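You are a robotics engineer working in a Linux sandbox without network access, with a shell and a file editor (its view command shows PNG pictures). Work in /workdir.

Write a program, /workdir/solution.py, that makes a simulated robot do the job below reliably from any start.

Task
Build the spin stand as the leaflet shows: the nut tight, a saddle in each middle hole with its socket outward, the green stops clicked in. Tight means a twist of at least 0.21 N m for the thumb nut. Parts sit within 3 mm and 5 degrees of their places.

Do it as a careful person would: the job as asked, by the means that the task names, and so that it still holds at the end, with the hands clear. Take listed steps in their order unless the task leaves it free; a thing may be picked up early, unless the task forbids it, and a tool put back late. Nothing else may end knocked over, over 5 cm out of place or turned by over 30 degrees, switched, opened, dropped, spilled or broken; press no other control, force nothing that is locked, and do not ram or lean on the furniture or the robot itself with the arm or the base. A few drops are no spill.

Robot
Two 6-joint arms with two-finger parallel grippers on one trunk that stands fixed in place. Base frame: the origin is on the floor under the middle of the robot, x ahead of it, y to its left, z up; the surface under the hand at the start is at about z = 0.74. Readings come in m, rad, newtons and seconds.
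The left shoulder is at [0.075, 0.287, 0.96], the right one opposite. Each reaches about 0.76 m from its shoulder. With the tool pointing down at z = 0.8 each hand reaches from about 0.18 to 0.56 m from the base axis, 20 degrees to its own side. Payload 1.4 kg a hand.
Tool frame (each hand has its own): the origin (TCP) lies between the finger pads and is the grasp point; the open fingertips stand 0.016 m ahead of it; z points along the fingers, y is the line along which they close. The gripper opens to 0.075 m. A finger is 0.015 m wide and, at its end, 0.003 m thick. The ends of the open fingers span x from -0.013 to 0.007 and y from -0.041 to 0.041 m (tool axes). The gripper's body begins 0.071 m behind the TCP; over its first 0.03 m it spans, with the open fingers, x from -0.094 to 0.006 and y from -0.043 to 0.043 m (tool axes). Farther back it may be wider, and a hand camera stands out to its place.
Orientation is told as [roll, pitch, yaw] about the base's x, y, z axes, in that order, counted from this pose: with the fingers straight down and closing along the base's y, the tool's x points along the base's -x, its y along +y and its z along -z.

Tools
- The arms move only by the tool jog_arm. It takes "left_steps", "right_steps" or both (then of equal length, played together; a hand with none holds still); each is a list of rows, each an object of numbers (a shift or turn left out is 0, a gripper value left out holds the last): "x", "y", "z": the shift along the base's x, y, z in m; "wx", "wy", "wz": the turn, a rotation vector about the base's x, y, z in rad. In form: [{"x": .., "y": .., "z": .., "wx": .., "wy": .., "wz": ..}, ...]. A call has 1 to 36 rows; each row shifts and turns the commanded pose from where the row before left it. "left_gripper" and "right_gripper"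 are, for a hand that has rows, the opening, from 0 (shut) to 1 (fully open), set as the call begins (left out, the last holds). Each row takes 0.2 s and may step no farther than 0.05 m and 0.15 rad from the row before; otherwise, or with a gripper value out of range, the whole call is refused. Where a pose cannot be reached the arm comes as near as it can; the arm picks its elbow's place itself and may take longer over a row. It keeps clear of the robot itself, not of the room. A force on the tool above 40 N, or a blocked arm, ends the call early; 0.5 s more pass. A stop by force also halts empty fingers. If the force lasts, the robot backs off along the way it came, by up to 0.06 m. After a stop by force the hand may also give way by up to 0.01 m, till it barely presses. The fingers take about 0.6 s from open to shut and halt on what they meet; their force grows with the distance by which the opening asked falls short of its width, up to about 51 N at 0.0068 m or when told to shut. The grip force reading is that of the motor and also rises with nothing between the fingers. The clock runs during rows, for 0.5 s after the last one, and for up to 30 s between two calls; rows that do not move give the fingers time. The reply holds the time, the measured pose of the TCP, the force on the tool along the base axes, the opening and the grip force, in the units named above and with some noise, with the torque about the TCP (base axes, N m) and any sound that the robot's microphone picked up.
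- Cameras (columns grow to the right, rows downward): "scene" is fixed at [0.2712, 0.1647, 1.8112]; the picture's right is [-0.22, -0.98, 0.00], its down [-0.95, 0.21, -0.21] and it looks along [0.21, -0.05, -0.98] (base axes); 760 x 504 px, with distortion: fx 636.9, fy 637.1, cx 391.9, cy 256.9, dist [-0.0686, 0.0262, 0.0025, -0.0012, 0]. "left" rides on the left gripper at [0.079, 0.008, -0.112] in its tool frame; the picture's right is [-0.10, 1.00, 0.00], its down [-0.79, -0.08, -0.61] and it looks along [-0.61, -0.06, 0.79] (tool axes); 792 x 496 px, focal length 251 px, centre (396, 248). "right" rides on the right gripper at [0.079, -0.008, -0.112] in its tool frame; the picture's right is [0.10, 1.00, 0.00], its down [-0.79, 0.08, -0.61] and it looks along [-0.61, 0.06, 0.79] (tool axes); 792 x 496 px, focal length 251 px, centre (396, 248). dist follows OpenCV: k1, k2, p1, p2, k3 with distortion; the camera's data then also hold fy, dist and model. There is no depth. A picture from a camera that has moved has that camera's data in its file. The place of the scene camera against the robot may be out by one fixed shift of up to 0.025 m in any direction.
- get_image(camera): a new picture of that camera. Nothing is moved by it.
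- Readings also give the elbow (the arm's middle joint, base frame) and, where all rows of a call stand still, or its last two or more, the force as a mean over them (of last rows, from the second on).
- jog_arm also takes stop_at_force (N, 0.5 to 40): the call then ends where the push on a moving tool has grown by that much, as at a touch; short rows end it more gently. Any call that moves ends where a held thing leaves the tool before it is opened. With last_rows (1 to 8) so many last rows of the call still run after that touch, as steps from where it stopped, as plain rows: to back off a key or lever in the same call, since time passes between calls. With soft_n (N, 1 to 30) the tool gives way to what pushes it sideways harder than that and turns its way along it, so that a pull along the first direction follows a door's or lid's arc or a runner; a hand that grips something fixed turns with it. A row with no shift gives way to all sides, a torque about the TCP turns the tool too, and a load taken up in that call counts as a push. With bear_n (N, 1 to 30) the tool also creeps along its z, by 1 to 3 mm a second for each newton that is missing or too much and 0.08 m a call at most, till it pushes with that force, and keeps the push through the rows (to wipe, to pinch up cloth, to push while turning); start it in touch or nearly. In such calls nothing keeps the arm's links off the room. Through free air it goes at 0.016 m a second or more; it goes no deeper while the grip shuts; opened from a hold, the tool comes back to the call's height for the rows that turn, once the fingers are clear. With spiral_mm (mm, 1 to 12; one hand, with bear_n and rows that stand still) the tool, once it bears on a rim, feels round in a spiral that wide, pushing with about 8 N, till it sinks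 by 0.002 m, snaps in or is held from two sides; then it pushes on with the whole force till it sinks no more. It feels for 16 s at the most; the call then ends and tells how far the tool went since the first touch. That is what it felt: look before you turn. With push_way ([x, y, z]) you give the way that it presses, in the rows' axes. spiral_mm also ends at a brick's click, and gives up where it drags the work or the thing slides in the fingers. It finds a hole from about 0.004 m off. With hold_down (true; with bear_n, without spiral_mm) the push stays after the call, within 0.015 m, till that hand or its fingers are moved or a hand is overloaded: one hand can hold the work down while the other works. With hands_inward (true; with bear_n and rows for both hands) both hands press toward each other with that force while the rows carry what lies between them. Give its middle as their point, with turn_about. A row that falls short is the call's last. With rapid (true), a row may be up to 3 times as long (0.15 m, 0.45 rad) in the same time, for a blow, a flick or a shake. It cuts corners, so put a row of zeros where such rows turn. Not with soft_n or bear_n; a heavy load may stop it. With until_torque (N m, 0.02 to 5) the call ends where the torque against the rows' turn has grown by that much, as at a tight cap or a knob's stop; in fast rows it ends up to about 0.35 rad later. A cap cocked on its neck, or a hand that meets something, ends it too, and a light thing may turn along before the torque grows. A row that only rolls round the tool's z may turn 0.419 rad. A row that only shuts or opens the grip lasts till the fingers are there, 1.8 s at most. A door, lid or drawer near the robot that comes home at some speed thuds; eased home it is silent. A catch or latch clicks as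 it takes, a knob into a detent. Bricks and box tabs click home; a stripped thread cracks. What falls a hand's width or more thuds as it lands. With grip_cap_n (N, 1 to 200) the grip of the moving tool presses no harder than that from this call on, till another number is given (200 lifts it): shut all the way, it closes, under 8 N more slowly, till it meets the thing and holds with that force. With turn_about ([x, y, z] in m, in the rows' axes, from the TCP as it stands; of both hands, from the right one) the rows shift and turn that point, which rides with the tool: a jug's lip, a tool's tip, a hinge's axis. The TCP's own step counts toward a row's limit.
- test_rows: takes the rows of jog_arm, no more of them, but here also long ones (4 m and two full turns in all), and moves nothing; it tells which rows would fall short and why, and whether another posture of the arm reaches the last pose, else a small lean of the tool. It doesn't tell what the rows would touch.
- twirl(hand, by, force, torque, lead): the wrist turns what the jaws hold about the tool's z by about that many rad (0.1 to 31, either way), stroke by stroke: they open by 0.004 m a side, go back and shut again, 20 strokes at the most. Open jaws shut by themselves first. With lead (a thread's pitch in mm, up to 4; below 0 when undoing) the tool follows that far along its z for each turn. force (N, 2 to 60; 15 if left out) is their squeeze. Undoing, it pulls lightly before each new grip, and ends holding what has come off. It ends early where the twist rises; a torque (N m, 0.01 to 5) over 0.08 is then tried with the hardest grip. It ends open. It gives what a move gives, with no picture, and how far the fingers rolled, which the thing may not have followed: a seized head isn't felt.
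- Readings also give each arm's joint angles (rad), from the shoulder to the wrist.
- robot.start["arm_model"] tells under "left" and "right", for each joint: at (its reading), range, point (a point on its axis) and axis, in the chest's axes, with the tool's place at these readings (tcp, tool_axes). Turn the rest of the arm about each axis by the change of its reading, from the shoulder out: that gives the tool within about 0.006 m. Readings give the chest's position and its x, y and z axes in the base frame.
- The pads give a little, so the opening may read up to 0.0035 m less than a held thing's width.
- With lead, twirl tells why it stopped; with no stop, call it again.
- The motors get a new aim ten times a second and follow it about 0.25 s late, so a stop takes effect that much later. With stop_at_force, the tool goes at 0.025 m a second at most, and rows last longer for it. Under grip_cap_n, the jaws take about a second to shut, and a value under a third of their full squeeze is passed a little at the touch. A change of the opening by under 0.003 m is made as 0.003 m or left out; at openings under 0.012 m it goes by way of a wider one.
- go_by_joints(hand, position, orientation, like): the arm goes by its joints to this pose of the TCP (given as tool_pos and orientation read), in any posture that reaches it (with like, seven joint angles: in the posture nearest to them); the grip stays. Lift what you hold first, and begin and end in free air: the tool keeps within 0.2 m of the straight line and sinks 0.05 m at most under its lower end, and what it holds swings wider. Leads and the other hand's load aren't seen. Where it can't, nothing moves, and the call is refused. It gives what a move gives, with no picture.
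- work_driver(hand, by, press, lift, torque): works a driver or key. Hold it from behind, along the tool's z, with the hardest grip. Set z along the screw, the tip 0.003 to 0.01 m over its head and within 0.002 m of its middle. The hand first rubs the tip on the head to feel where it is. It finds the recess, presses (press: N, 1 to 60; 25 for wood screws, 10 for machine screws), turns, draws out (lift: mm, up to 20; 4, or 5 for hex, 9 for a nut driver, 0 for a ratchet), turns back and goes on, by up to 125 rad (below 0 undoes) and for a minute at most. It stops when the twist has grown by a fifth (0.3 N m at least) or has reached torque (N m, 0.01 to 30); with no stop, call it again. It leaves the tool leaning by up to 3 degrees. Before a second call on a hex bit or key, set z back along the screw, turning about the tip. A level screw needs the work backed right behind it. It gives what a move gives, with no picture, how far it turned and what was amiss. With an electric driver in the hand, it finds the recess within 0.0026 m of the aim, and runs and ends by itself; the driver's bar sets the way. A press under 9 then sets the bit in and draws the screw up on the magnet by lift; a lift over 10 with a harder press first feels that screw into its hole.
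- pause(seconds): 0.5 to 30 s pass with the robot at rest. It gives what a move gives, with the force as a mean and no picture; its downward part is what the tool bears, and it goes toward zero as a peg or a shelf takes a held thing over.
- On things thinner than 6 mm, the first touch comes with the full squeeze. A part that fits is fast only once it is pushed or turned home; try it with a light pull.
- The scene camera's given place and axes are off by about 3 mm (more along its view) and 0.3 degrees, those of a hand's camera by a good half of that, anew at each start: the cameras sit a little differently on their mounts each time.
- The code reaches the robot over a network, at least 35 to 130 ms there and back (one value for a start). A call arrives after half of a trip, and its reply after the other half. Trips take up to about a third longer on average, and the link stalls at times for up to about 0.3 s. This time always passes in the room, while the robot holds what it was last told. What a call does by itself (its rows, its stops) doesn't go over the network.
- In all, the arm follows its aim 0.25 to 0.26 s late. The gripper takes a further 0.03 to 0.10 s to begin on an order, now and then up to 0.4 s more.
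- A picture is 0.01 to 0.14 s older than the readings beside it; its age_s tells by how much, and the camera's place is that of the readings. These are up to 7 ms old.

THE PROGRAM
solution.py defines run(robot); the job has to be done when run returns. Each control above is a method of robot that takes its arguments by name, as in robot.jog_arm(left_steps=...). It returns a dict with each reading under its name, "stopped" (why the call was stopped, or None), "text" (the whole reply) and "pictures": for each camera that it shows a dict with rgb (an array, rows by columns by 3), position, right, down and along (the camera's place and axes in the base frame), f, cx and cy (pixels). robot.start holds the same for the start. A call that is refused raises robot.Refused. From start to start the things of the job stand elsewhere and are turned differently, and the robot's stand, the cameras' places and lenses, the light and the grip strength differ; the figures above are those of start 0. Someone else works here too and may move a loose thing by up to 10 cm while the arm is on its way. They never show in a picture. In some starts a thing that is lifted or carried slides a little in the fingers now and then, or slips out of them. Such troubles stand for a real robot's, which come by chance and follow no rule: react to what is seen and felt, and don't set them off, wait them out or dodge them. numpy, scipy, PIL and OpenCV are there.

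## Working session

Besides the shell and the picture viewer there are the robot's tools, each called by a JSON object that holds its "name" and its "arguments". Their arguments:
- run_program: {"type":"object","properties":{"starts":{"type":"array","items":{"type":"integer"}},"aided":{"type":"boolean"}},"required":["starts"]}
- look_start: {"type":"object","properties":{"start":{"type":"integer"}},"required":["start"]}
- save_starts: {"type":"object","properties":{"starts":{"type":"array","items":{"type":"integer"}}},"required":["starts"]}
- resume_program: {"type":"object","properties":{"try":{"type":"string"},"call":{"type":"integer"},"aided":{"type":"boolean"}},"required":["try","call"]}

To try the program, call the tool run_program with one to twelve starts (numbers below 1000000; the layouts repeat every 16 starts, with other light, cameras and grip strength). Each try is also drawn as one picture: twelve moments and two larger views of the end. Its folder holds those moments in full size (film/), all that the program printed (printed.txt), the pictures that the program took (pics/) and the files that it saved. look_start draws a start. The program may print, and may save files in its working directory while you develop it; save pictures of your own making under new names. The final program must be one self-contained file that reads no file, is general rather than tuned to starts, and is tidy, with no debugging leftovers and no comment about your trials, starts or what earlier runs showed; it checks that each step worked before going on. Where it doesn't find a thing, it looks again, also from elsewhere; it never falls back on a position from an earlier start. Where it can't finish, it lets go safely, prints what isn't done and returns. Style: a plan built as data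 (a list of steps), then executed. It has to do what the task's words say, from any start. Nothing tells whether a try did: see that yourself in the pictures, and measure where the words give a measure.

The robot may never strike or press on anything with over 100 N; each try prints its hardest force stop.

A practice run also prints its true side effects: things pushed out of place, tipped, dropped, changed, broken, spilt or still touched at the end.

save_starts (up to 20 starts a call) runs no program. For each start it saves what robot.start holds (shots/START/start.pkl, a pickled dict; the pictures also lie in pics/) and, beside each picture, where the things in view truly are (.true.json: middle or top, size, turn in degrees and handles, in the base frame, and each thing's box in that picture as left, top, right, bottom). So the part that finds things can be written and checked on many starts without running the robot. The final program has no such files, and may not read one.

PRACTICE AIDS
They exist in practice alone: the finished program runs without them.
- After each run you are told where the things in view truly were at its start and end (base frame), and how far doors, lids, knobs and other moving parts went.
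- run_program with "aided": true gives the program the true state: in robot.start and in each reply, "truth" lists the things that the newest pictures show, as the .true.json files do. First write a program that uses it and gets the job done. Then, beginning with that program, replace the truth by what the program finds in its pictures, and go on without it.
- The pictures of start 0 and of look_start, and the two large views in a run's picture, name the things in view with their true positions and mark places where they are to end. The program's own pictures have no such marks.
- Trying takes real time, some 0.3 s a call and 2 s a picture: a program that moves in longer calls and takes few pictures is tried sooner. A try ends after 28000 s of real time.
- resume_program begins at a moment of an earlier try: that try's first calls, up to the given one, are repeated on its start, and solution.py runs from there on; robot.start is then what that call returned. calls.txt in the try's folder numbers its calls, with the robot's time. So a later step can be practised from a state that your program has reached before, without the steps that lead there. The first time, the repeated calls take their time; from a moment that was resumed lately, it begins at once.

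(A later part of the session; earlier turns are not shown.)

```bash
cd /workdir && cat src/j_eyes.py
```

```text
# ---------------------------------------------------------------- looking and moving about

# Place, yaw, lean and roll of the left hand; the right one's are mirrored.
PARK = ((0.2, 0.5, 0.98), 0.6, 0.0, 0.0)
LOOKOUTS = (((0.37, 0.10, 0.91), -0.3, 0.0, 0.0), ((0.37, 0.36, 0.91), 0.3, 0.0, 0.15),
            ((0.55, 0.38, 0.90), 0.1, 0.4, -0.2), ((0.56, 0.16, 0.90), 0.2, 0.45, 0.1),
            ((0.47, 0.01, 0.91), -0.9, 0.35, 0.0))
LOOKOUT_SHIFTS = ((0, 0, 0), (-0.05, 0.05, 0), (0.02, -0.05, 0.01), (-0.09, -0.02, 0), (0, 0.09, 0.02))


def station(hand, place, yaw, lean, roll):
    return pose(np.multiply(place, (1, hand.outward, 1)), tool_axes(yaw * hand.outward, lean, roll * hand.outward))


def held_doubt(hand, tool, shift, spin):
    """The covariance of a held thing that may have slid between the pads and turned about them."""
    lever = carry(tool, PAD) - carry(tool, hand.held[:3, 3])
    return spread((shift, 0.3 * MM, shift), (0.02, spin, 0.02), lever, tool[:3, :3])


class Observer:
    """Moves the hands through free air, and keeps the world's model true to their pictures."""

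    def __init__(self, robot):
        self.robot = robot
        self.hands = [Hand(robot, side) for side in ("left", "right")]
        self.world, self.map, self.scene_pose = World(self.hands), None, None
        self.surveys = 0

    def travel(self, hand, tool, opening):
        """Takes a hand through free air. Its fingers move only once it has risen."""
        up, onward = self.world.route(hand, tool, opening)
        if hand.load or abs(opening - hand.opening) < 3 * MM:
            hand.follow([*up, *onward], 0.6 if hand.load else 1.0)
        else:
            if np.ptp(up, axis=0).any():
                hand.follow(up, 1.0)
            hand.follow(onward, 1.0, opening)
        hand.learn_aim(1.0)

    def go(self, hand, tool, opening):
        for other in self.hands:
            if other is not hand and not other.busy:
                self.park(other)
        self.travel(hand, tool, opening)

    def park(self, hand):
        if not hand.parked:
            self.travel(hand, station(hand, *PARK), hand.opening)
            hand.parked = True

    def look(self, hand):
        view = hand.picture()
        self.map.place(view, hand.errors)
        view.tool = view.pose @ inverse(hand.errors.eye)
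        return view

    def tour(self, hand, shift):
        """Views from a hand's lookouts, after which it parks."""
        views = []
        for (place, *angles), opening in zip(LOOKOUTS, itertools.cycle((FULL_OPENING, 0.035))):
            self.go(hand, station(hand, place + shift, *angles), opening)
            views.append(self.look(hand))
        self.park(hand)
        return views

    def survey(self):
        """Looks over the table, from elsewhere each time, and finds the things that aren't known or have moved."""
        for hand in self.hands:
            self.park(hand)
        views = [View(self.robot.get_image(camera="scene")["pictures"]["scene"])]
        shift = LOOKOUT_SHIFTS[self.surveys % len(LOOKOUT_SHIFTS)] + 0.04 * Z * bool(self.world.all(HUB, True))
        first, self.surveys = not self.world.things, self.surveys + 1
        if first:
            self.map = SpeckleMap(views[0])
        else:
            self.map.prepare(views[0])
            views[0].pose = self.scene_pose
        for hand in self.hands:
            own = self.tour(hand, shift)
            if first:
                hand.find_eye(own)
            views += [view for view in own if view.hits]
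        if first:
            self.set_up(views)
        else:
            self.review_stand(views)
        self.find_loose_things(views)

    def set_up(self, views):
        """Maps the table and finds what stands fixed on it."""
        self.map.refine(views, {hand.side: hand.errors for hand in self.hands})
        self.scene_pose = views[0].pose
        self.world.table = Solid(np.vstack([self.map.spots - Z, self.map.spots + Z]))
        for fit in search(views, BASE, 1, []):
            self.world.things = [Thing(BASE, fit.frame), Thing(JIG, find_jig(views, fit.frame).frame)]
        if not self.world.things:
            raise Trouble("the base is not in sight")

    def find_loose_things(self, views):
        """Finds the leaflet and the parts that aren't mounted anew: by their colours, where they were, or where they belong."""
        world = self.world
        old = [thing for thing in world.things if thing.kind not in (BASE, JIG) and not thing.mounted]
        world.things = [thing for thing in world.things if thing not in old]
        posts = [world.all(JIG)[0].frame @ pose(np.r_[post, 0] * MM) @ ON_TRAY[0] for post in POSTS]
        for kind in (LEAFLET,) + PARTS:
            before, missing, seat = [thing for thing in old if thing.kind is kind], kind.count - len(world.all(kind)), world.next_seat()
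            due = self.surveys > 1 and seat is not None and seat.kind is kind
            hints = [thing.frame for thing in before] + posts * (kind.poses is ON_TRAY)
            hints += list(shifted(world.seat_frames(seat)[::len(seat.poses) // 5 + 1], 3 * MM * Z)) if due else []
            for fit in search(views, kind, missing, world.shapes(), hints, world.table) if missing else ():
                detours = [thing.detours for thing in before if length(thing.place - fit.frame[:3, 3]) < 0.04]
                world.things.append(Thing(kind, fit.frame, detours=max(detours, default=0)))
                if due and world.free_seats(seat):
                    world.settle(world.things[-1], seat)

    def fit_mounted(self, views, thing, others, spin=0.05, turn=0.0, rise=0.0):
        frame = shifted(self.world.spin(turn) @ thing.frame, rise * Z)
        return fit_shape(best_views(views, thing.kind.shape, frame), thing.kind.shape, frame,
                         spread((MM, MM, 2 * MM), (0.02, 0.02, spin * (len(thing.kind.yaws) > 1 or thing.kind is HUB))), others)

    def offset_of(self, views, thing, others):
        """The step from a mounted thing's pose to where it is seen, there or somewhat higher. Far off if it isn't seen."""
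        low, high = (self.fit_mounted(views, thing, others, rise=rise) for rise in (0, 7 * MM))
        fit = high if high.quality > 1.1 * low.quality else low
        return self.world.offsets(thing.frame, fit.frame) if fit.quality > GOOD_FIT else np.ones(6)

    def review_stand(self, views):
        """Finds where the base stands and how the rotor is turned, and forgets the saddles and stops that aren't in place."""
        world, base = self.world, self.world.all(BASE)[0]
        for _ in range(2):
            for fit in search(views, BASE, 1, world.shapes(base, *world.all(JIG)), [base.frame]):
                world.shift_stand(fit.frame[:3, 3] - world.axis)
        guides = world.all(SILVER_ARM, True) or world.all(HUB, True)
        riders = world.all(SADDLE, True) + world.all(PEG, True)

        def trial(angle):
            fit = self.fit_mounted(views, guides[0], world.shapes(guides[0], turn=angle), 0.15, angle)
            angle = wrap(yaw_of(fit.frame) - yaw_of(guides[0].frame))
            worth = sum(self.fit_mounted(views, thing, world.shapes(thing, turn=angle), turn=angle).quality
                        for thing in riders if fit.quality > GOOD_FIT)
            return 3 * fit.quality + worth - 0.05 * abs(angle), angle

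        if guides:
            world.turn_rotor(max(map(trial, steps_of(20, 360)))[1])
        for thing in riders:
            if not SADDLE_SEAT.holds(self.offset_of(views, thing, world.shapes(thing))):
                world.things.remove(thing)

    def in_front(self, hand, view, *without):
        """All that may hide a thing in a hand's view, apart from that hand's gripper."""
        load = [(hand.load.kind.shape, view.tool @ hand.held)] if hand.load and hand.load not in without else []
        return self.world.obstacles(hand, *without) + load

    def refit_lying(self, hand, view, thing, shift=2 * MM):
        """Updates a loose thing from a view. One that isn't near its place is forgotten."""
        fit = fit_lying([view], thing.kind, thing.frame, self.in_front(hand, view, thing), shift, 0.06, 1.08)
        if fit.quality > GOOD_FIT:
            thing.frame = fit.frame
        elif fit.points >= 12:
            self.world.things.remove(thing)
            raise Trouble(f"the {thing.kind.name} is not where it was")
        return thing.frame

    def fit_held(self, hand, view, shift, spin):
        others = self.in_front(hand, view, hand.load) + [(view.gripper, view.tool)]
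        return fit_shape([view.unmasked()], hand.load.kind.shape, view.tool @ hand.held,
                         held_doubt(hand, view.tool, shift, spin), others)

    def refit_held(self, hand, view):
        """Where the load is in a view. If it has slid in the fingers, its grip is updated."""
        best = close = self.fit_held(hand, view, 0.6 * MM, 0.015)
        for shift, spin, unless in ((4 * MM, 0.15, 1), (9 * MM, 0.4, SURE_FIT)):
            if best.quality < unless:
                wide = self.fit_held(hand, view, shift, spin)
                best = wide if wide.quality > max(1.25 * best.quality, SURE_FIT) else best
        if best is not close:
            hand.held = inverse(view.tool) @ best.frame
        return best.frame

    def refit_carrier(self, hand, view, carrier):
        """Where the base or a part of the rotor is in a view. The stand's place and the rotor's turn are updated."""
        world = self.world
        telling = carrier.kind is not BASE and not (carrier.kind is HUB and world.all(SILVER_ARM, True))
        for spin in (0.15, 0.02) if telling else (0.002,):
            doubt = spread((1.2 * MM, 1.2 * MM, 0.3 * MM), (0.003, 0.003, spin), world.axis + 0.08 * Z - carrier.place)
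            fit = fit_shape([view], carrier.kind.shape, carrier.frame, doubt, self.in_front(hand, view, carrier))
            if fit.quality > GOOD_FIT and telling:
                world.turn_rotor(wrap(yaw_of(fit.frame) - yaw_of(carrier.frame)))
        if fit.quality > GOOD_FIT:
            world.shift_stand(0.4 * (fit.frame - carrier.frame)[:3, 3])
        elif fit.points > 50:
            raise Trouble(f"the {carrier.kind.name} is not where it was")
        return fit.frame

    def align(self, hand, find_goal, point, samples):
        """Brings the aim onto the tool pose that find_goal tells from a view, and gives that pose.

        The arm jitters, so it comes down some times. point is what has to be exact, in the tool's frame.
        """
        joints = hand.aim
        for count in range(1, samples + 5):
            view = self.look(hand)
            goal = hand.tool @ inverse(view.tool) @ find_goal(view)
            change = step_between(hand.errors.tool(joints) @ pose(point), goal @ pose(point))
            if count > 2 and length(change[:3]) < 2.5 * MM:
                goal = hand.errors.tool((joints + hand.errors.joints(goal)) / 2)
            joints, miss = hand.errors.joints(goal), step_between(hand.aimed @ pose(point), goal @ pose(point))
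            if count > samples and length(miss[:2]) < 1.2 * MM / samples and length(miss[3:]) < 0.02:
                break
            hand.sink_to(shifted(goal, (count == 1) * 3 * MM * Z))
            hand.learn_aim(max(1 / count, 0.3))
        if length(miss[:2]) > 3 * MM or length(miss[3:]) > 0.08:
            hand.setbacks.append(goal)
            raise Surprise(f"the {hand.side} hand doesn't get to its goal")
        return goal
```

```bash
cd /workdir && cat src/i_planning.py
```

```text
# ---------------------------------------------------------------- ways to take a thing

@dataclass
class Pinches:
    """Where the pads may hold a kind: rows of point (3), closing axis (3), width and cost.

    give is how much higher they still hold it. Pinches that cost ROUGH or more, and those that are
    slanted, rolled or skewed (degrees), serve only to put the thing down elsewhere.
    """
    rows: list
    give: float
    rolls: tuple = (0,)
    skews: tuple = (0, -12, 12, -24, 24, -35, 35)


ROUGH = 5


def all_round(height, width, cost=0):
    return [(0, 0, height, np.cos(angle), np.sin(angle), 0, width, cost) for angle in steps_of(10, 180)]


ARM_PINCHES = Pinches([(x * end, 0, z, 0, 1, 0, 22, cost) for end in (-1, 1) for x, z, cost in (
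    (20, 8.5, 0), (37, 7.5, 1), (50, 7.5, 2.5), (70, 7.5, ROUGH + 1), (90, 7.5, ROUGH + 3))],
    4.5, (0, -6, 6, -11, 11, -15, 15, -20, 20, -26, 26), (0,))
PINCHES = {
    RING: Pinches(all_round(4.5, 36), 3.5), CAGE: Pinches(all_round(5, 36), 2.5), DISC: Pinches(all_round(4.2, 40), 3.5),
    HUB: Pinches(all_round(49, 55.6), 3), NUT: Pinches(all_round(9, 31), 4),
    SILVER_ARM: ARM_PINCHES, BLACK_ARM: ARM_PINCHES,
    SADDLE: Pinches([(0, 0, 11, 0, 1, 0, 31.8, 0), (0, 0, 16, 1, 0, 0, 43.7, 1.5)], 5, (0, -8, 8)),
    PEG: Pinches(all_round(22, 15.8) + all_round(13, 15.8, ROUGH + 2) + all_round(27, 15.8, ROUGH + 2)
                 + [(0, 0, 14.6, 0, 0, 1, 29.3, ROUGH)], 3.5),
}
TURNING_PINCHES = Pinches([(x * end, 0, 7.5, 0, 1, 0, 22, cost) for end in (-1, 1) for x, cost in (
    (138, 0), (100, 0.2), (55, 0.4))], 3)


class Grips:
    """Tool poses that take a thing as it lies, and how it would then lie in the tool's frame."""

    def __init__(self, thing, pinches, rough):
        rows = np.array([row for row in pinches.rows if rough or row[7] < ROUGH], float)
        rows = rows[np.abs(rows[:, 3:6] @ thing.frame[2, :3]) < (0.62 if rough else 0.22)]
        rolls, skews = (pinches.rolls, pinches.skews) if rough else ((0,), (0,))
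        row, sign, lean, roll, skew = (values.ravel() for values in np.meshgrid(
            np.arange(len(rows)), (-1, 1), np.arange(-40, 53, 4) * DEG, np.array(rolls) * DEG, np.array(skews) * DEG))
        points, axes = carry(thing.frame, rows[row, :3] * MM), sign[:, None] * rows[row, 3:6] @ thing.frame[:3, :3].T
        yaw, slant = np.arctan2(-axes[:, 0], axes[:, 1]), np.arcsin(axes[:, 2])
        self.tools, in_line = (pose(points - turned @ PAD, turned) for turned in (
            tool_axes(yaw + skew, lean, slant + roll), tool_axes(yaw, lean, slant + roll)))
        self.held = inverse(in_line) @ thing.frame
        self.width = rows[row, 6] * MM
        self.give = pinches.give * MM - self.width / 2 * np.abs(np.sin(roll))
        self.cost = (rows[row, 7] + ((lean - 8 * DEG) / (40 * DEG)) ** 2 + (slant / (20 * DEG)) ** 2
                     + (roll / (18 * DEG)) ** 2 + (skew / (15 * DEG)) ** 2)


# ---------------------------------------------------------------- planning among the things

TRUNK = Shape([box(None, (-100, 125), (-400, 400), (400, 970))])
COLUMN = np.array([5, 11, 19, 28, 38, 50, 64, 80, 100, 125]) * MM
SPARE = 0.7 * MM
DIRECT = 6.0
SCREWING_HEIGHT = 120.5 * MM
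SCREWING_OPENING = 48 * MM
TURNS = tuple(np.array([0, -30, 30, -60, 60, -90, 90, -120, 120, -150, 150, 180]) * DEG)


@dataclass
class Move:
    """A way to take a thing and to set it down, after turning the rotor by turn.

    spots are poses on the table with their costs, if the thing is only to be laid elsewhere.
    """
    hand: Hand
    thing: Thing
    tool: np.ndarray = None
    opening: float = None
    width: float = None
    held: np.ndarray = None
    turn: float = 0.0
    cost: float = 0.0
    spots: tuple = None


def posture_cost(hand, tools, firmness=1):
    """The cost of tool poses that leave the joints little room, or are like ones at which a step has failed."""
    room = hand.room(tools)
    cost = np.where(room > 0.02 + 0.02 * firmness, firmness * (np.maximum(0.3 - room, 0) / 0.2) ** 2, np.inf)
    for tool in hand.setbacks:
        cost = cost + 2.5 * ((length((tools - tool)[..., :2, 3]) < 0.04) & ((tools * tool)[..., :3, :3].sum((-1, -2)) > 2.9))
    return cost


def seat_cost(hand, tools, frames, seat):
    """The cost of setting a thing down: best with the camera well above it, and the fingers steep."""
    sight = unit((tools @ hand.errors.eye)[..., :3, 3] - frames[..., :3, 3])
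    posture = np.maximum(*(posture_cost(hand, shifted(tools, height * Z), 3) for height in (0, seat.travel + 8 * MM)))
    return (posture + (np.arccos(np.clip(sight[..., 2], -1, 1)) / (55 * DEG)) ** 4
            + (np.arccos(np.clip(-tools[..., 2, 2], -1, 1)) / (60 * DEG)) ** 4)


def distances(points, obstacles):
    """How far points are from the obstacles and the table, which the fingertips may graze."""
    result = points[..., 2] - TABLE + 1.5 * MM
    for shape, frame in obstacles:
        result = np.minimum(result, shape.distance(frame, points))
    return result


def gripper_clearance(tools, opening, obstacles):
    middles, radii = gripper_balls(opening)
    return (distances(carry(tools, middles), obstacles) - radii).min(-1)


def outer_balls(count=36):
    """The indices of some of the gripper's balls that lie far apart, the fingertips first."""
    middles = gripper_balls(0.04)[0]
    chosen = list(np.flatnonzero((middles[:, 2] > 13 * MM) & (np.abs(middles[:, 1]) > 0.021) & (np.abs(middles[:, 0] - MM) > 4 * MM)))
    while len(chosen) < count:
        chosen.append(length(middles[:, None] - middles[chosen]).min(-1).argmax())
    return chosen


OUTER_BALLS = outer_balls()


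def may_clear(tools, openings, obstacles, most):
    """A quick first check of many tool poses: whether rising by most might set them free."""
    middles, radii = gripper_balls(openings, OUTER_BALLS)
    return (distances(carry(tools, middles), obstacles) - radii).min(-1, initial=1) + most > SPARE


def rise_to_clear(tool, opening, obstacles, most):
    """How far a tool pose has to rise to be free, with a way up from it that gets ever wider; None if it can't."""
    middles, radii = gripper_balls(opening)
    points = carry(tool, middles)
    room = distances(points, obstacles) - radii
    if room.min() + most < SPARE:
        return None
    rises, near = np.arange(0, max(most, 0) + 1e-6, 0.5 * MM), room < most + SPARE
    free = (distances(points[near] + np.outer(rises, Z)[:, None], obstacles) - radii[near] >= SPARE).all(-1)
    if not free.any():
        return None
    rise = rises[free.argmax()]
    column = shifted(tool, rise * Z + np.outer(COLUMN, way_up(tool)))
    return rise if (gripper_clearance(column, opening, obstacles) > np.minimum(0.1 * COLUMN, 8 * MM)).all() else None


def arm_shapes(hand, joints, opening):
    """The gripper and the links of an arm, as the other one's obstacles."""
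    places = link_frames(hand.side, joints + hand.errors.values[5:])[0]
    cube = np.array(list(itertools.product((-0.035, 0.035), repeat=3)))
    links = [Solid((places[first:first + 2, None] + cube).reshape(-1, 3)) for first in (1, 2, 3)]
    return [(gripper_bulk(opening), hand.errors.tool(joints)), (Shape(links), np.eye(4))]


def arm_clearance(hand, joints, opening, obstacles):
    """The clearance of the gripper, its load and the forearm for rows of joint angles."""
    middles, radii = gripper_balls(opening)
    if hand.load:
        edges = hand.load.kind.shape.edges
        load = carry(hand.held, edges[::len(edges) // 100 + 1, 0])
        middles, radii = np.vstack([middles, load]), np.r_[radii, np.zeros(len(load))]
    places = link_frames(hand.side, joints + hand.errors.values[5:])[0]
    forearm = np.linspace(places[:, 2], places[:, 3], 6, axis=1)
    points = np.concatenate([carry(hand.errors.tool(joints), middles), forearm], 1)
    return np.minimum((distances(points, obstacles) - np.r_[radii, np.full(6, 0.04)]).min(-1), joint_room(hand.side, joints) + 0.02)


def reaches_above(hand, tool, height):
    return hand.room(shifted(tool, height * Z)) > 0.02


class World:
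    """The things on the table, and plans for moving among them."""

    def __init__(self, hands):
        self.hands, self.things, self.table = hands, [], None

    def all(self, kind, mounted=None):
        return [thing for thing in self.things if thing.kind is kind and mounted in (None, thing.mounted)]

    @property
    def axis(self):
        return self.all(BASE)[0].place

    @property
    def rotor(self):
        return [thing for thing in self.things if thing.mounted]

    def spin(self, angle):
        """The motion of the rotor as it turns by an angle."""
        return flat_pose(self.axis, angle) @ pose(-self.axis)

    def turn_rotor(self, angle):
        for thing in self.rotor:
            thing.frame = self.spin(angle) @ thing.frame

    def shift_stand(self, shift):
        for thing in self.rotor + self.all(BASE):
            thing.frame = shifted(thing.frame, shift * (1, 1, 0))

    def free_seats(self, seat):
        """The carriers, with the poses on them, that no part has taken yet."""
        carriers = [thing for thing in self.things if thing.kind in seat.carriers and (thing.mounted or thing.kind is BASE)]
        return [(carrier, local) for carrier in carriers for local in seat.poses
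                if all(length(thing.place - carry(carrier.frame, local[:3, 3])) > 8.5 * MM for thing in self.all(seat.kind, True))]

    def seat_frames(self, seat):
        return np.array([carrier.frame @ local for carrier, local in self.free_seats(seat)])

    def next_seat(self):
        return next((seat for seat in SEATS if self.free_seats(seat)), None)

    def offsets(self, frames, seen):
        """The steps from poses on the rotor to a seen one, less what the arms' play on the hub accounts for."""
        spokes = frames[..., :3, 3] - self.axis
        play = np.cross(spokes, seen[:3, 3] - self.axis)[..., 2] / np.maximum(length(spokes[..., :2]), 0.09) ** 2
        return step_between(self.spin(np.clip(play, -0.06, 0.06)) @ frames, seen)

    def settle(self, thing, seat):
        """Counts a thing as mounted if it sits in one of the free seats."""
        frames = self.seat_frames(seat)
        steps = self.offsets(frames, thing.frame)
        best = (length(steps[:, :3]) + 0.02 * length(steps[:, 3:])).argmin()
        if seat.holds(steps[best]):
            thing.frame, thing.mounted = frames[best], True

    def foreseen(self, seat):
        """The world as it will be when the saddles' or the stops' turn has come."""
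        world = copy.copy(self)
        world.things = [thing for thing in self.things if thing.kind in (BASE, JIG, LEAFLET, PEG, seat.kind)]
        for earlier in (HUB_SEAT, SILVER_SEAT, BLACK_SEAT, NUT_SEAT) + (SADDLE_SEAT,) * 4 * (seat is PEG_SEAT):
            world.things.append(Thing(earlier.kind, world.seat_frames(earlier)[0], mounted=True))
        return world

    def shapes(self, *without, turn=0.0):
        """Shape and frame of all that stands on the table."""
        spin = self.spin(turn) if turn else np.eye(4)
        return [(thing.kind.shape, spin @ thing.frame if thing.mounted else thing.frame) for thing in self.things
                if thing not in without and all(thing is not hand.load for hand in self.hands)]

    def obstacles(self, hand, *without, turn=0.0):
        others = [shape for other in self.hands if other is not hand and other.busy
                  for shape in arm_shapes(other, other.joints, other.opening)]
        return self.shapes(*without, turn=turn) + others + [(TRUNK, np.eye(4))]

    def route(self, hand, tool, opening):
        """Joint angles that lead to a pose: those straight up, and those across as low as is safe and straight down.

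        The way across stays over the height of the loose parts, since they may have been moved.
        """
        tallest = 80 if self.all(HUB, False) and hand.load not in self.all(HUB) else 20
        layer = Shape([box(None, (190, 900), (-780, 780), (0, tallest))]), pose(TABLE * Z)
        obstacles, start, best = self.obstacles(hand), hand.aimed, (0, None)
        for extra in (0, 0.02, 0.045, 0.07, 0.1, 0.13, 0.17, 0.22):
            level = min(start[2, 3], tool[2, 3]) + extra
            up, down = (hand.joints_for(shifted(end, np.outer(np.linspace(0, max(level - end[2, 3], 0), 5), Z)))
                        for end in (start, tool))
            across = np.linspace(up[-1], down[-1], int(np.abs(down[-1] - up[-1]).max() / 0.04) + 2)
            room = min(arm_clearance(hand, across, width, obstacles).min() for width in {opening, hand.opening})
            room = min(room, max(arm_clearance(hand, across, opening, [layer]).min() + 7 * MM, 8 * MM))
            if room > best[0]:
                best = room, (up[1:], down[::-1])
            if room > 12 * MM:
                break
        if best[1] is None:
            raise Trouble(f"no free way for the {hand.side} hand")
        return best[1]

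    def take(self, hand, thing, grips, index, turn):
        """The grip of that index, opened and raised as far as it has to be; None if it isn't free."""
        obstacles = self.obstacles(hand, turn=turn)
        for play in (14 * MM, 8 * MM, 22 * MM):
            opening = min(grips.width[index] + play, FULL_OPENING)
            dip = (opening - grips.width[index]) / 2 * abs(grips.tools[index][2, 1])
            rises = [rise_to_clear(grips.tools[index], width, obstacles, grips.give[index] + dip) for width in (opening, opening - 5 * MM)]
            if None not in rises:
                rise = max(max(rises) - dip, 0)
                tool = shifted(grips.tools[index], rise * Z)
                held = shifted(grips.held[index], -rise * tool[2, :3])
                move = Move(hand, thing, tool, opening, grips.width[index], held, turn)
                return move if reaches_above(hand, tool, 0.03) else None
        return None

    def in_sight(self, hand, tools, thing, turn):
        """Whether the camera sees a loose thing past the rotor, from just over these tool poses."""
        part = np.linspace(0.3, 1, 12)[:, None]
        lines = thing.middle + part * ((tools @ hand.errors.eye)[:, None, :3, 3] + 15 * MM * Z - thing.middle)
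        rotor = [(other.kind.shape, self.spin(turn) @ other.frame) for other in self.rotor]
        return (distances(lines, rotor) > 5 * MM + 15 * MM * (1 - part[:, 0])).all(-1)

    def gap(self, hand, thing, held, width, frame, drop, turn=0.0):
        """How far above a frame a held thing has to be let go; None if that is more than drop."""
        tool, obstacles = shifted(frame, min(drop, 0) * Z) @ inverse(held), self.obstacles(hand, thing, turn=turn)
        gaps = [rise_to_clear(tool, opening, obstacles, max(drop, 0)) for opening in (width - 1 * MM, width + 7 * MM)]
        return None if None in gaps else max(gaps)

    def plan(self, thing, frames, seat, costs=0.0):
        """The best move that takes a thing to one of the frames, which are on the rotor or ON_TABLE."""
        rough, drop = seat is ON_TABLE, seat.drop - 1.5 * MM
        grips, best = Grips(thing, PINCHES[thing.kind], rough), Move(None, thing, cost=np.inf)
        for hand in self.hands:
            prices = grips.cost + posture_cost(hand, grips.tools)
            usable = np.argsort(prices)[:np.isfinite(prices).sum()]
            still = self.obstacles(hand, thing, *self.rotor)
            usable = usable[may_clear(grips.tools[usable], grips.width[usable] + 6 * MM, still, grips.give[usable])][:600]
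            for turn in self.turns(thing):
                extra = 0.0 if turn == 0 else 1.5 + abs(turn) / 2
                obstacles, places = self.obstacles(hand, thing, turn=turn), frames if rough else self.spin(turn) @ frames
                chosen = usable[extra + prices[usable] + np.min(costs) < best.cost - 0.3]
                chosen = chosen[thing.aloft | self.in_sight(hand, grips.tools[chosen], thing, turn)]
                chosen = chosen[may_clear(grips.tools[chosen], grips.width[chosen] + 6 * MM, obstacles, grips.give[chosen])][:250]
                tools = places @ inverse(grips.held[chosen])[:, None]
                totals = extra + prices[chosen, None] + costs + seat_cost(hand, tools, places, seat)
                order = np.argsort(totals, None)[:min(1500, (totals < best.cost).sum())]
                grip, place = np.unravel_index(order, totals.shape)
                free = may_clear(tools[grip, place], grips.width[chosen[grip]] + 7 * MM, obstacles, drop)
                moves, checks = {}, 0
                for row, column in zip(grip[free], place[free]):
                    if row not in moves:
                        moves[row] = self.take(hand, thing, grips, chosen[row], turn)
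                    move = moves[row]
                    if move and self.gap(hand, thing, move.held, move.width, places[column], drop, turn) is not None:
                        best, move.cost = move, totals[row, column]
                    checks += move is not None
                    if best is move or checks + len(moves) > 80:
                        break
        return best

    def spots(self, thing, lying):
        """Poses on the bare table at which a thing would lie well clear of all others and of the rotor's sweep."""
        places = np.array([(x, y, TABLE) for x in np.arange(0.27, 0.62, 0.03) for y in np.arange(-0.48, 0.49, 0.03)])
        yaws = np.array(steps_of(20, 360) if len(thing.kind.yaws) > 1 else steps_of(60, 360))
        frames = (flat_pose(places[:, None], yaws) @ lying).reshape(-1, 4, 4)
        points = carry(frames, thing.kind.shape.inside(thing.kind.colour)[::3] / 0.65 - thing.kind.shape.middle * 0.54)
        sweep = 0.16 if thing.kind in (SADDLE, PEG) or self.all(SILVER_ARM, True) else 0.07
        room = np.min([shape.distance(frame, points) for shape, frame in self.shapes(thing)]
                      + [length(points[..., :2] - self.axis[:2]) - sweep, -self.table.distance(points) - 10 * MM], (0, 2))
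        return frames[room > 20 * MM], (np.maximum(60 * MM - room, 0)[room > 20 * MM] / (30 * MM)) ** 2

    def good_spots(self, thing, seat, frames):
        """Free spots with their costs: low where the thing can be taken well to one of a seat's frames."""
        lying = thing.kind.poses[-1]
        spots, costs = self.spots(thing, lying)
        grips = Grips(Thing(thing.kind, lying), PINCHES[thing.kind], False)
        places = np.concatenate([self.spin(turn) @ frames[::len(frames) // 40 + 1] for turn in TURNS[:5]])
        onward = np.full(len(spots), np.inf)
        for hand in self.hands:
            chosen = np.argsort(grips.cost)[:600:1 + len(grips.cost) // 300]
            prices = grips.cost[chosen] + seat_cost(hand, places @ inverse(grips.held[chosen])[:, None], places, seat).min(-1)
            for index in np.argsort(prices)[:40:4]:
                onward = np.minimum(onward, prices[index] + posture_cost(hand, spots @ inverse(grips.held[chosen[index]])))
        best = np.argsort(costs + 2 * onward)[:600:2]
        return spots[best], (costs + 2 * onward)[best]

    def turns(self, thing):
        """The turns of the rotor that may help with a part."""
        helpful = self.all(SILVER_ARM, True) or (self.all(HUB, True) and not thing.kind.round)
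        return TURNS if helpful and not thing.aloft else TURNS[:1]

    def plan_aside(self, thing, seat, frames):
        """A move that lays a thing where it can be taken well to one of a seat's frames."""
        spots, costs = self.good_spots(thing, seat, frames)
        move = self.plan(thing, spots, ON_TABLE, costs)
        move.spots = spots, costs
        return move

    def next_move(self, seat):
        """The best move toward filling a seat: straight there, or else by way of a better spot. It has no hand if there is none."""
        frames, things = self.seat_frames(seat), self.all(seat.kind, False)
        if not things:
            raise Trouble(f"no {seat.kind.name} in sight")
        things = [thing for thing in things if thing.aloft] or things
        best = min((self.plan(thing, frames, seat) for thing in things), key=lambda move: move.cost)
        for thing in things:
            if best.cost > DIRECT + thing.detours:
                aside = self.plan_aside(thing, seat, frames)
                if aside.hand and (best.hand is None or aside.cost < best.cost + ROUGH):
                    return aside
        return best

    def early_move(self, seat):
        """A move that lays a thing aside now, because the rotor would make that harder; None if none does."""
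        later = self.foreseen(seat)
        frames = later.seat_frames(seat)
        for thing in self.all(seat.kind, False):
            if not thing.detours and length(thing.place - self.axis) < 0.24 and later.plan(thing, frames, seat).cost > DIRECT:
                move = self.plan_aside(thing, seat, frames)
                if move.cost < later.plan_aside(thing, seat, frames).cost - 1:
                    return move
        return None

    def choose_frame(self, hand, frames, seat, costs=0.0):
        """For a held thing: the index of the best frame that it can be brought to, and the gap there."""
        totals = costs + seat_cost(hand, frames @ inverse(hand.held), frames, seat)
        for index in np.argsort(totals)[:min(300, np.isfinite(totals).sum())]:
            gap = self.gap(hand, hand.load, hand.held, hand.width, frames[index], seat.drop)
            if gap is not None:
                return index, gap
        raise Trouble(f"the {hand.load.kind.name} can't be set down as it is held")

    def rotor_grips(self, hands, angle):
        """Grips on the rotor with which it can be turned by an angle, best first: those that leave its middle free."""
        arms = self.all(SILVER_ARM, True) + self.all(BLACK_ARM, True)
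        spins = self.spin(np.linspace(0, angle, int(abs(angle) / 0.15) + 2))
        options = []
        for thing in arms or self.all(HUB, True):
            grips = Grips(thing, TURNING_PINCHES if arms else PINCHES[HUB], False)
            off_axis = length((carry(grips.tools, BODY_BALLS[:, :3] * MM) - self.axis)[..., :2]).min(-1)
            for hand in hands:
                costs = grips.cost + posture_cost(hand, spins[:, None] @ grips.tools).max(0)
                costs += (np.maximum(0.17 - off_axis, 0) / 0.03) ** 2
                options += [(costs[index], hand, thing, grips, index) for index in np.flatnonzero(np.isfinite(costs))]
        for cost, hand, thing, grips, index in sorted(options, key=lambda option: option[0])[:200]:
            move = self.take(hand, thing, grips, index, 0.0)
            still = self.obstacles(hand, *self.rotor)
            if move and gripper_clearance(spins @ move.tool, move.opening, still).min() > 5 * MM \
                    and reaches_above(hand, spins[-1] @ move.tool, 0.03):
                move.cost = cost
                yield move

    def stroke(self, hand, lean, holder):
        """The longest clockwise arc of tool poses round the nut that keeps clear of the holding hand."""
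        axes = tool_axes(np.arange(180, -180, -4) * DEG, lean)
        tools = pose(self.axis + SCREWING_HEIGHT * Z - axes @ PAD, axes)
        joints = hand.errors.joints(tools)
        free = (hand.room(tools) > 0.09) & reaches_above(hand, tools, 0.03)
        other = arm_shapes(holder.hand, holder.hand.errors.joints(holder.tool), holder.opening)
        free[free] = arm_clearance(hand, joints[free], SCREWING_OPENING, other) > 12 * MM
        runs = [list(run) for usable, run in itertools.groupby(range(len(free)), free.__getitem__) if usable]
        return tools[max(runs, key=len, default=[])[:40]]

    def plan_screwing(self):
        """A grip that holds the rotor, the other hand, and its stroke round the nut."""
        options = []
        for hand, other in (self.hands, self.hands[::-1]):
            for holder in itertools.islice(self.rotor_grips([other], 0.0), 0, 24, 3):
                options += [(holder, hand, self.stroke(hand, lean * DEG, holder)) for lean in (18, 26)]
        return max(options, key=lambda option: len(option[2]) - 4 * option[0].cost)


# ---------------------------------------------------------------- dragging a bar that lies out of reach

STRIDE = 5 * MM
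GYRATION = 0.095
SPINE = np.outer(np.linspace(-0.144, 0.144, 25), X)
FINGERTIPS = np.array([(x, y * side, z + 0.6) for x, y, z in FINGER_END for side in (-1, 1)]) * MM


def floor_plan(world, thing):
    """A function that tells how far points are from what a bar on the table has to keep off."""
    def reader(room):
        return lambda points: room[tuple(np.clip(np.rint((points[..., :2] - CORNER) / CELL).astype(int), 0, np.array(CELLS) - 1).T)].T

    grid = np.stack(np.meshgrid(*map(np.arange, CELLS), [0], indexing="ij"), -1)[:, :, 0] * CELL + np.r_[CORNER, TABLE + 3 * MM]
    fields = [-world.table.distance(grid)] + [other.kind.shape.distance(other.frame, grid) - (other.kind is not JIG) * 4 * MM
                                              for other in world.things if other is not thing and not other.mounted]
    return reader(np.min([field + max(12 * MM - reader(field)(carry(thing.frame, SPINE)).min(), 0) for field in fields], 0))


def strokes(frame, room):
    """Ways to draw a point of a bar along it and then aside: the points, the bar's poses and which of them it gets to."""
    handle, veer, strides, bend = (values.ravel() for values in np.meshgrid(
        np.array([-135, -85, -35, 35, 85, 135]) * MM, np.arange(-9, 10, 3) * DEG, (0, 4, 10, 18, 26, 34, 42, 50),
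        np.array([-120, -90, -65, -40, -20, 20, 40, 65, 90, 120]) * DEG))
    handles, yaw, poses, free = np.outer(handle, X), np.full(len(handle), yaw_of(frame)), [], []
    place, ahead = carry(frame, handles), yaw + np.pi * (handle < 0)
    for count in range(80):
        poses.append(flat_pose(place, yaw) @ pose(-handles))
        free.append(room(carry(poses[-1], SPINE)).min(-1) > 9.5 * MM)
        heading = ahead + np.where(count < strides, veer, bend)
        place = place + STRIDE * turn(np.outer(heading, Z)) @ X
        yaw = yaw + STRIDE * np.sin(heading - yaw) * handle / (handle ** 2 + GYRATION ** 2)
    return handles, np.stack(poses, 1), np.minimum.accumulate(np.stack(free, 1), 1)


def ease_of_taking(hands, kind, frames, room):
    """For poses of a bar on the table: the joints' room in its best grip, less for a slanted one."""
    grips = Grips(Thing(kind, np.eye(4)), Pinches(PINCHES[kind].rows, 0, (0, -13, 13), (0,)), True)
    chosen = np.random.default_rng(0).permutation(len(grips.tools))[:300]
    tools = frames[:, None] @ grips.tools[chosen]
    fingers = room(carry(tools, PAD + np.outer((-1, 1), Y) * 19 * MM)).min(-1)
    ease = np.max([hand.room(tools) for hand in hands], 0)
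    return (np.minimum(ease, 0.25) - 0.01 * grips.cost[chosen] - (fingers < 2 * MM)).max(-1)


def fingertip_tools(world, thing, points):
    """The best hand, with its poses, to put the shut fingertips on a row of points; None if neither can."""
    axes = tool_axes(*(values.ravel() * DEG for values in np.meshgrid(np.arange(-180, 180, 15), np.arange(-40, 45, 10), np.arange(-50, 55, 5))))
    tips = FINGERTIPS @ axes.transpose(0, 2, 1)
    tools = pose(points - tips[np.arange(len(tips)), tips[..., 2].argmin(-1)][:, None], axes[:, None])
    options = []
    for hand in world.hands:
        costs = posture_cost(hand, tools[:, np.linspace(0, len(points) - 1, 5).astype(int)]).max(-1) + 10 * (1 + axes[:, 2, 2])
        options += [(costs[index], hand, tools[index]) for index in np.flatnonzero(np.isfinite(costs))]
    for _, hand, path in sorted(options, key=lambda option: option[0])[:20]:
        if gripper_clearance(path, 0.0, world.obstacles(hand, thing)).min() > 3 * MM:
            return hand, path
    return None


def plan_drag(world, thing):
    """A hand, its poses and the poses of a bar that it drags to where that can be taken, or nearer to it."""
    room = floor_plan(world, thing)
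    handles, poses, free = strokes(thing.frame, room)
    free[:, :-1] &= ~free[:, 1:] | (np.arange(free.shape[1] - 1) % 8 == 0)
    steps, ways = np.nonzero(free.T)
    ends = poses[ways, steps]
    first = np.unique(np.rint(np.c_[ends[:, :2, 3] / (4 * MM, 15 * MM), yaw_of(ends) / 0.04]), axis=0, return_index=True)[1]
    first = np.sort(first)[::len(first) // 1500 + 1]
    worth = ease_of_taking(world.hands, thing.kind, ends[first], room) - 0.25 * STRIDE * steps[first]
    for index in first[np.argsort(-worth)[:min(40, (worth > worth[0]).sum())]]:
        frames = poses[ways[index], :steps[index] + 1]
        found = fingertip_tools(world, thing, carry(frames, (handles[ways[index]] + 10 * MM * Z)[None])[:, 0])
        if found:
            return *found, frames
    raise Trouble(f"the {thing.kind.name} lies out of reach")
```

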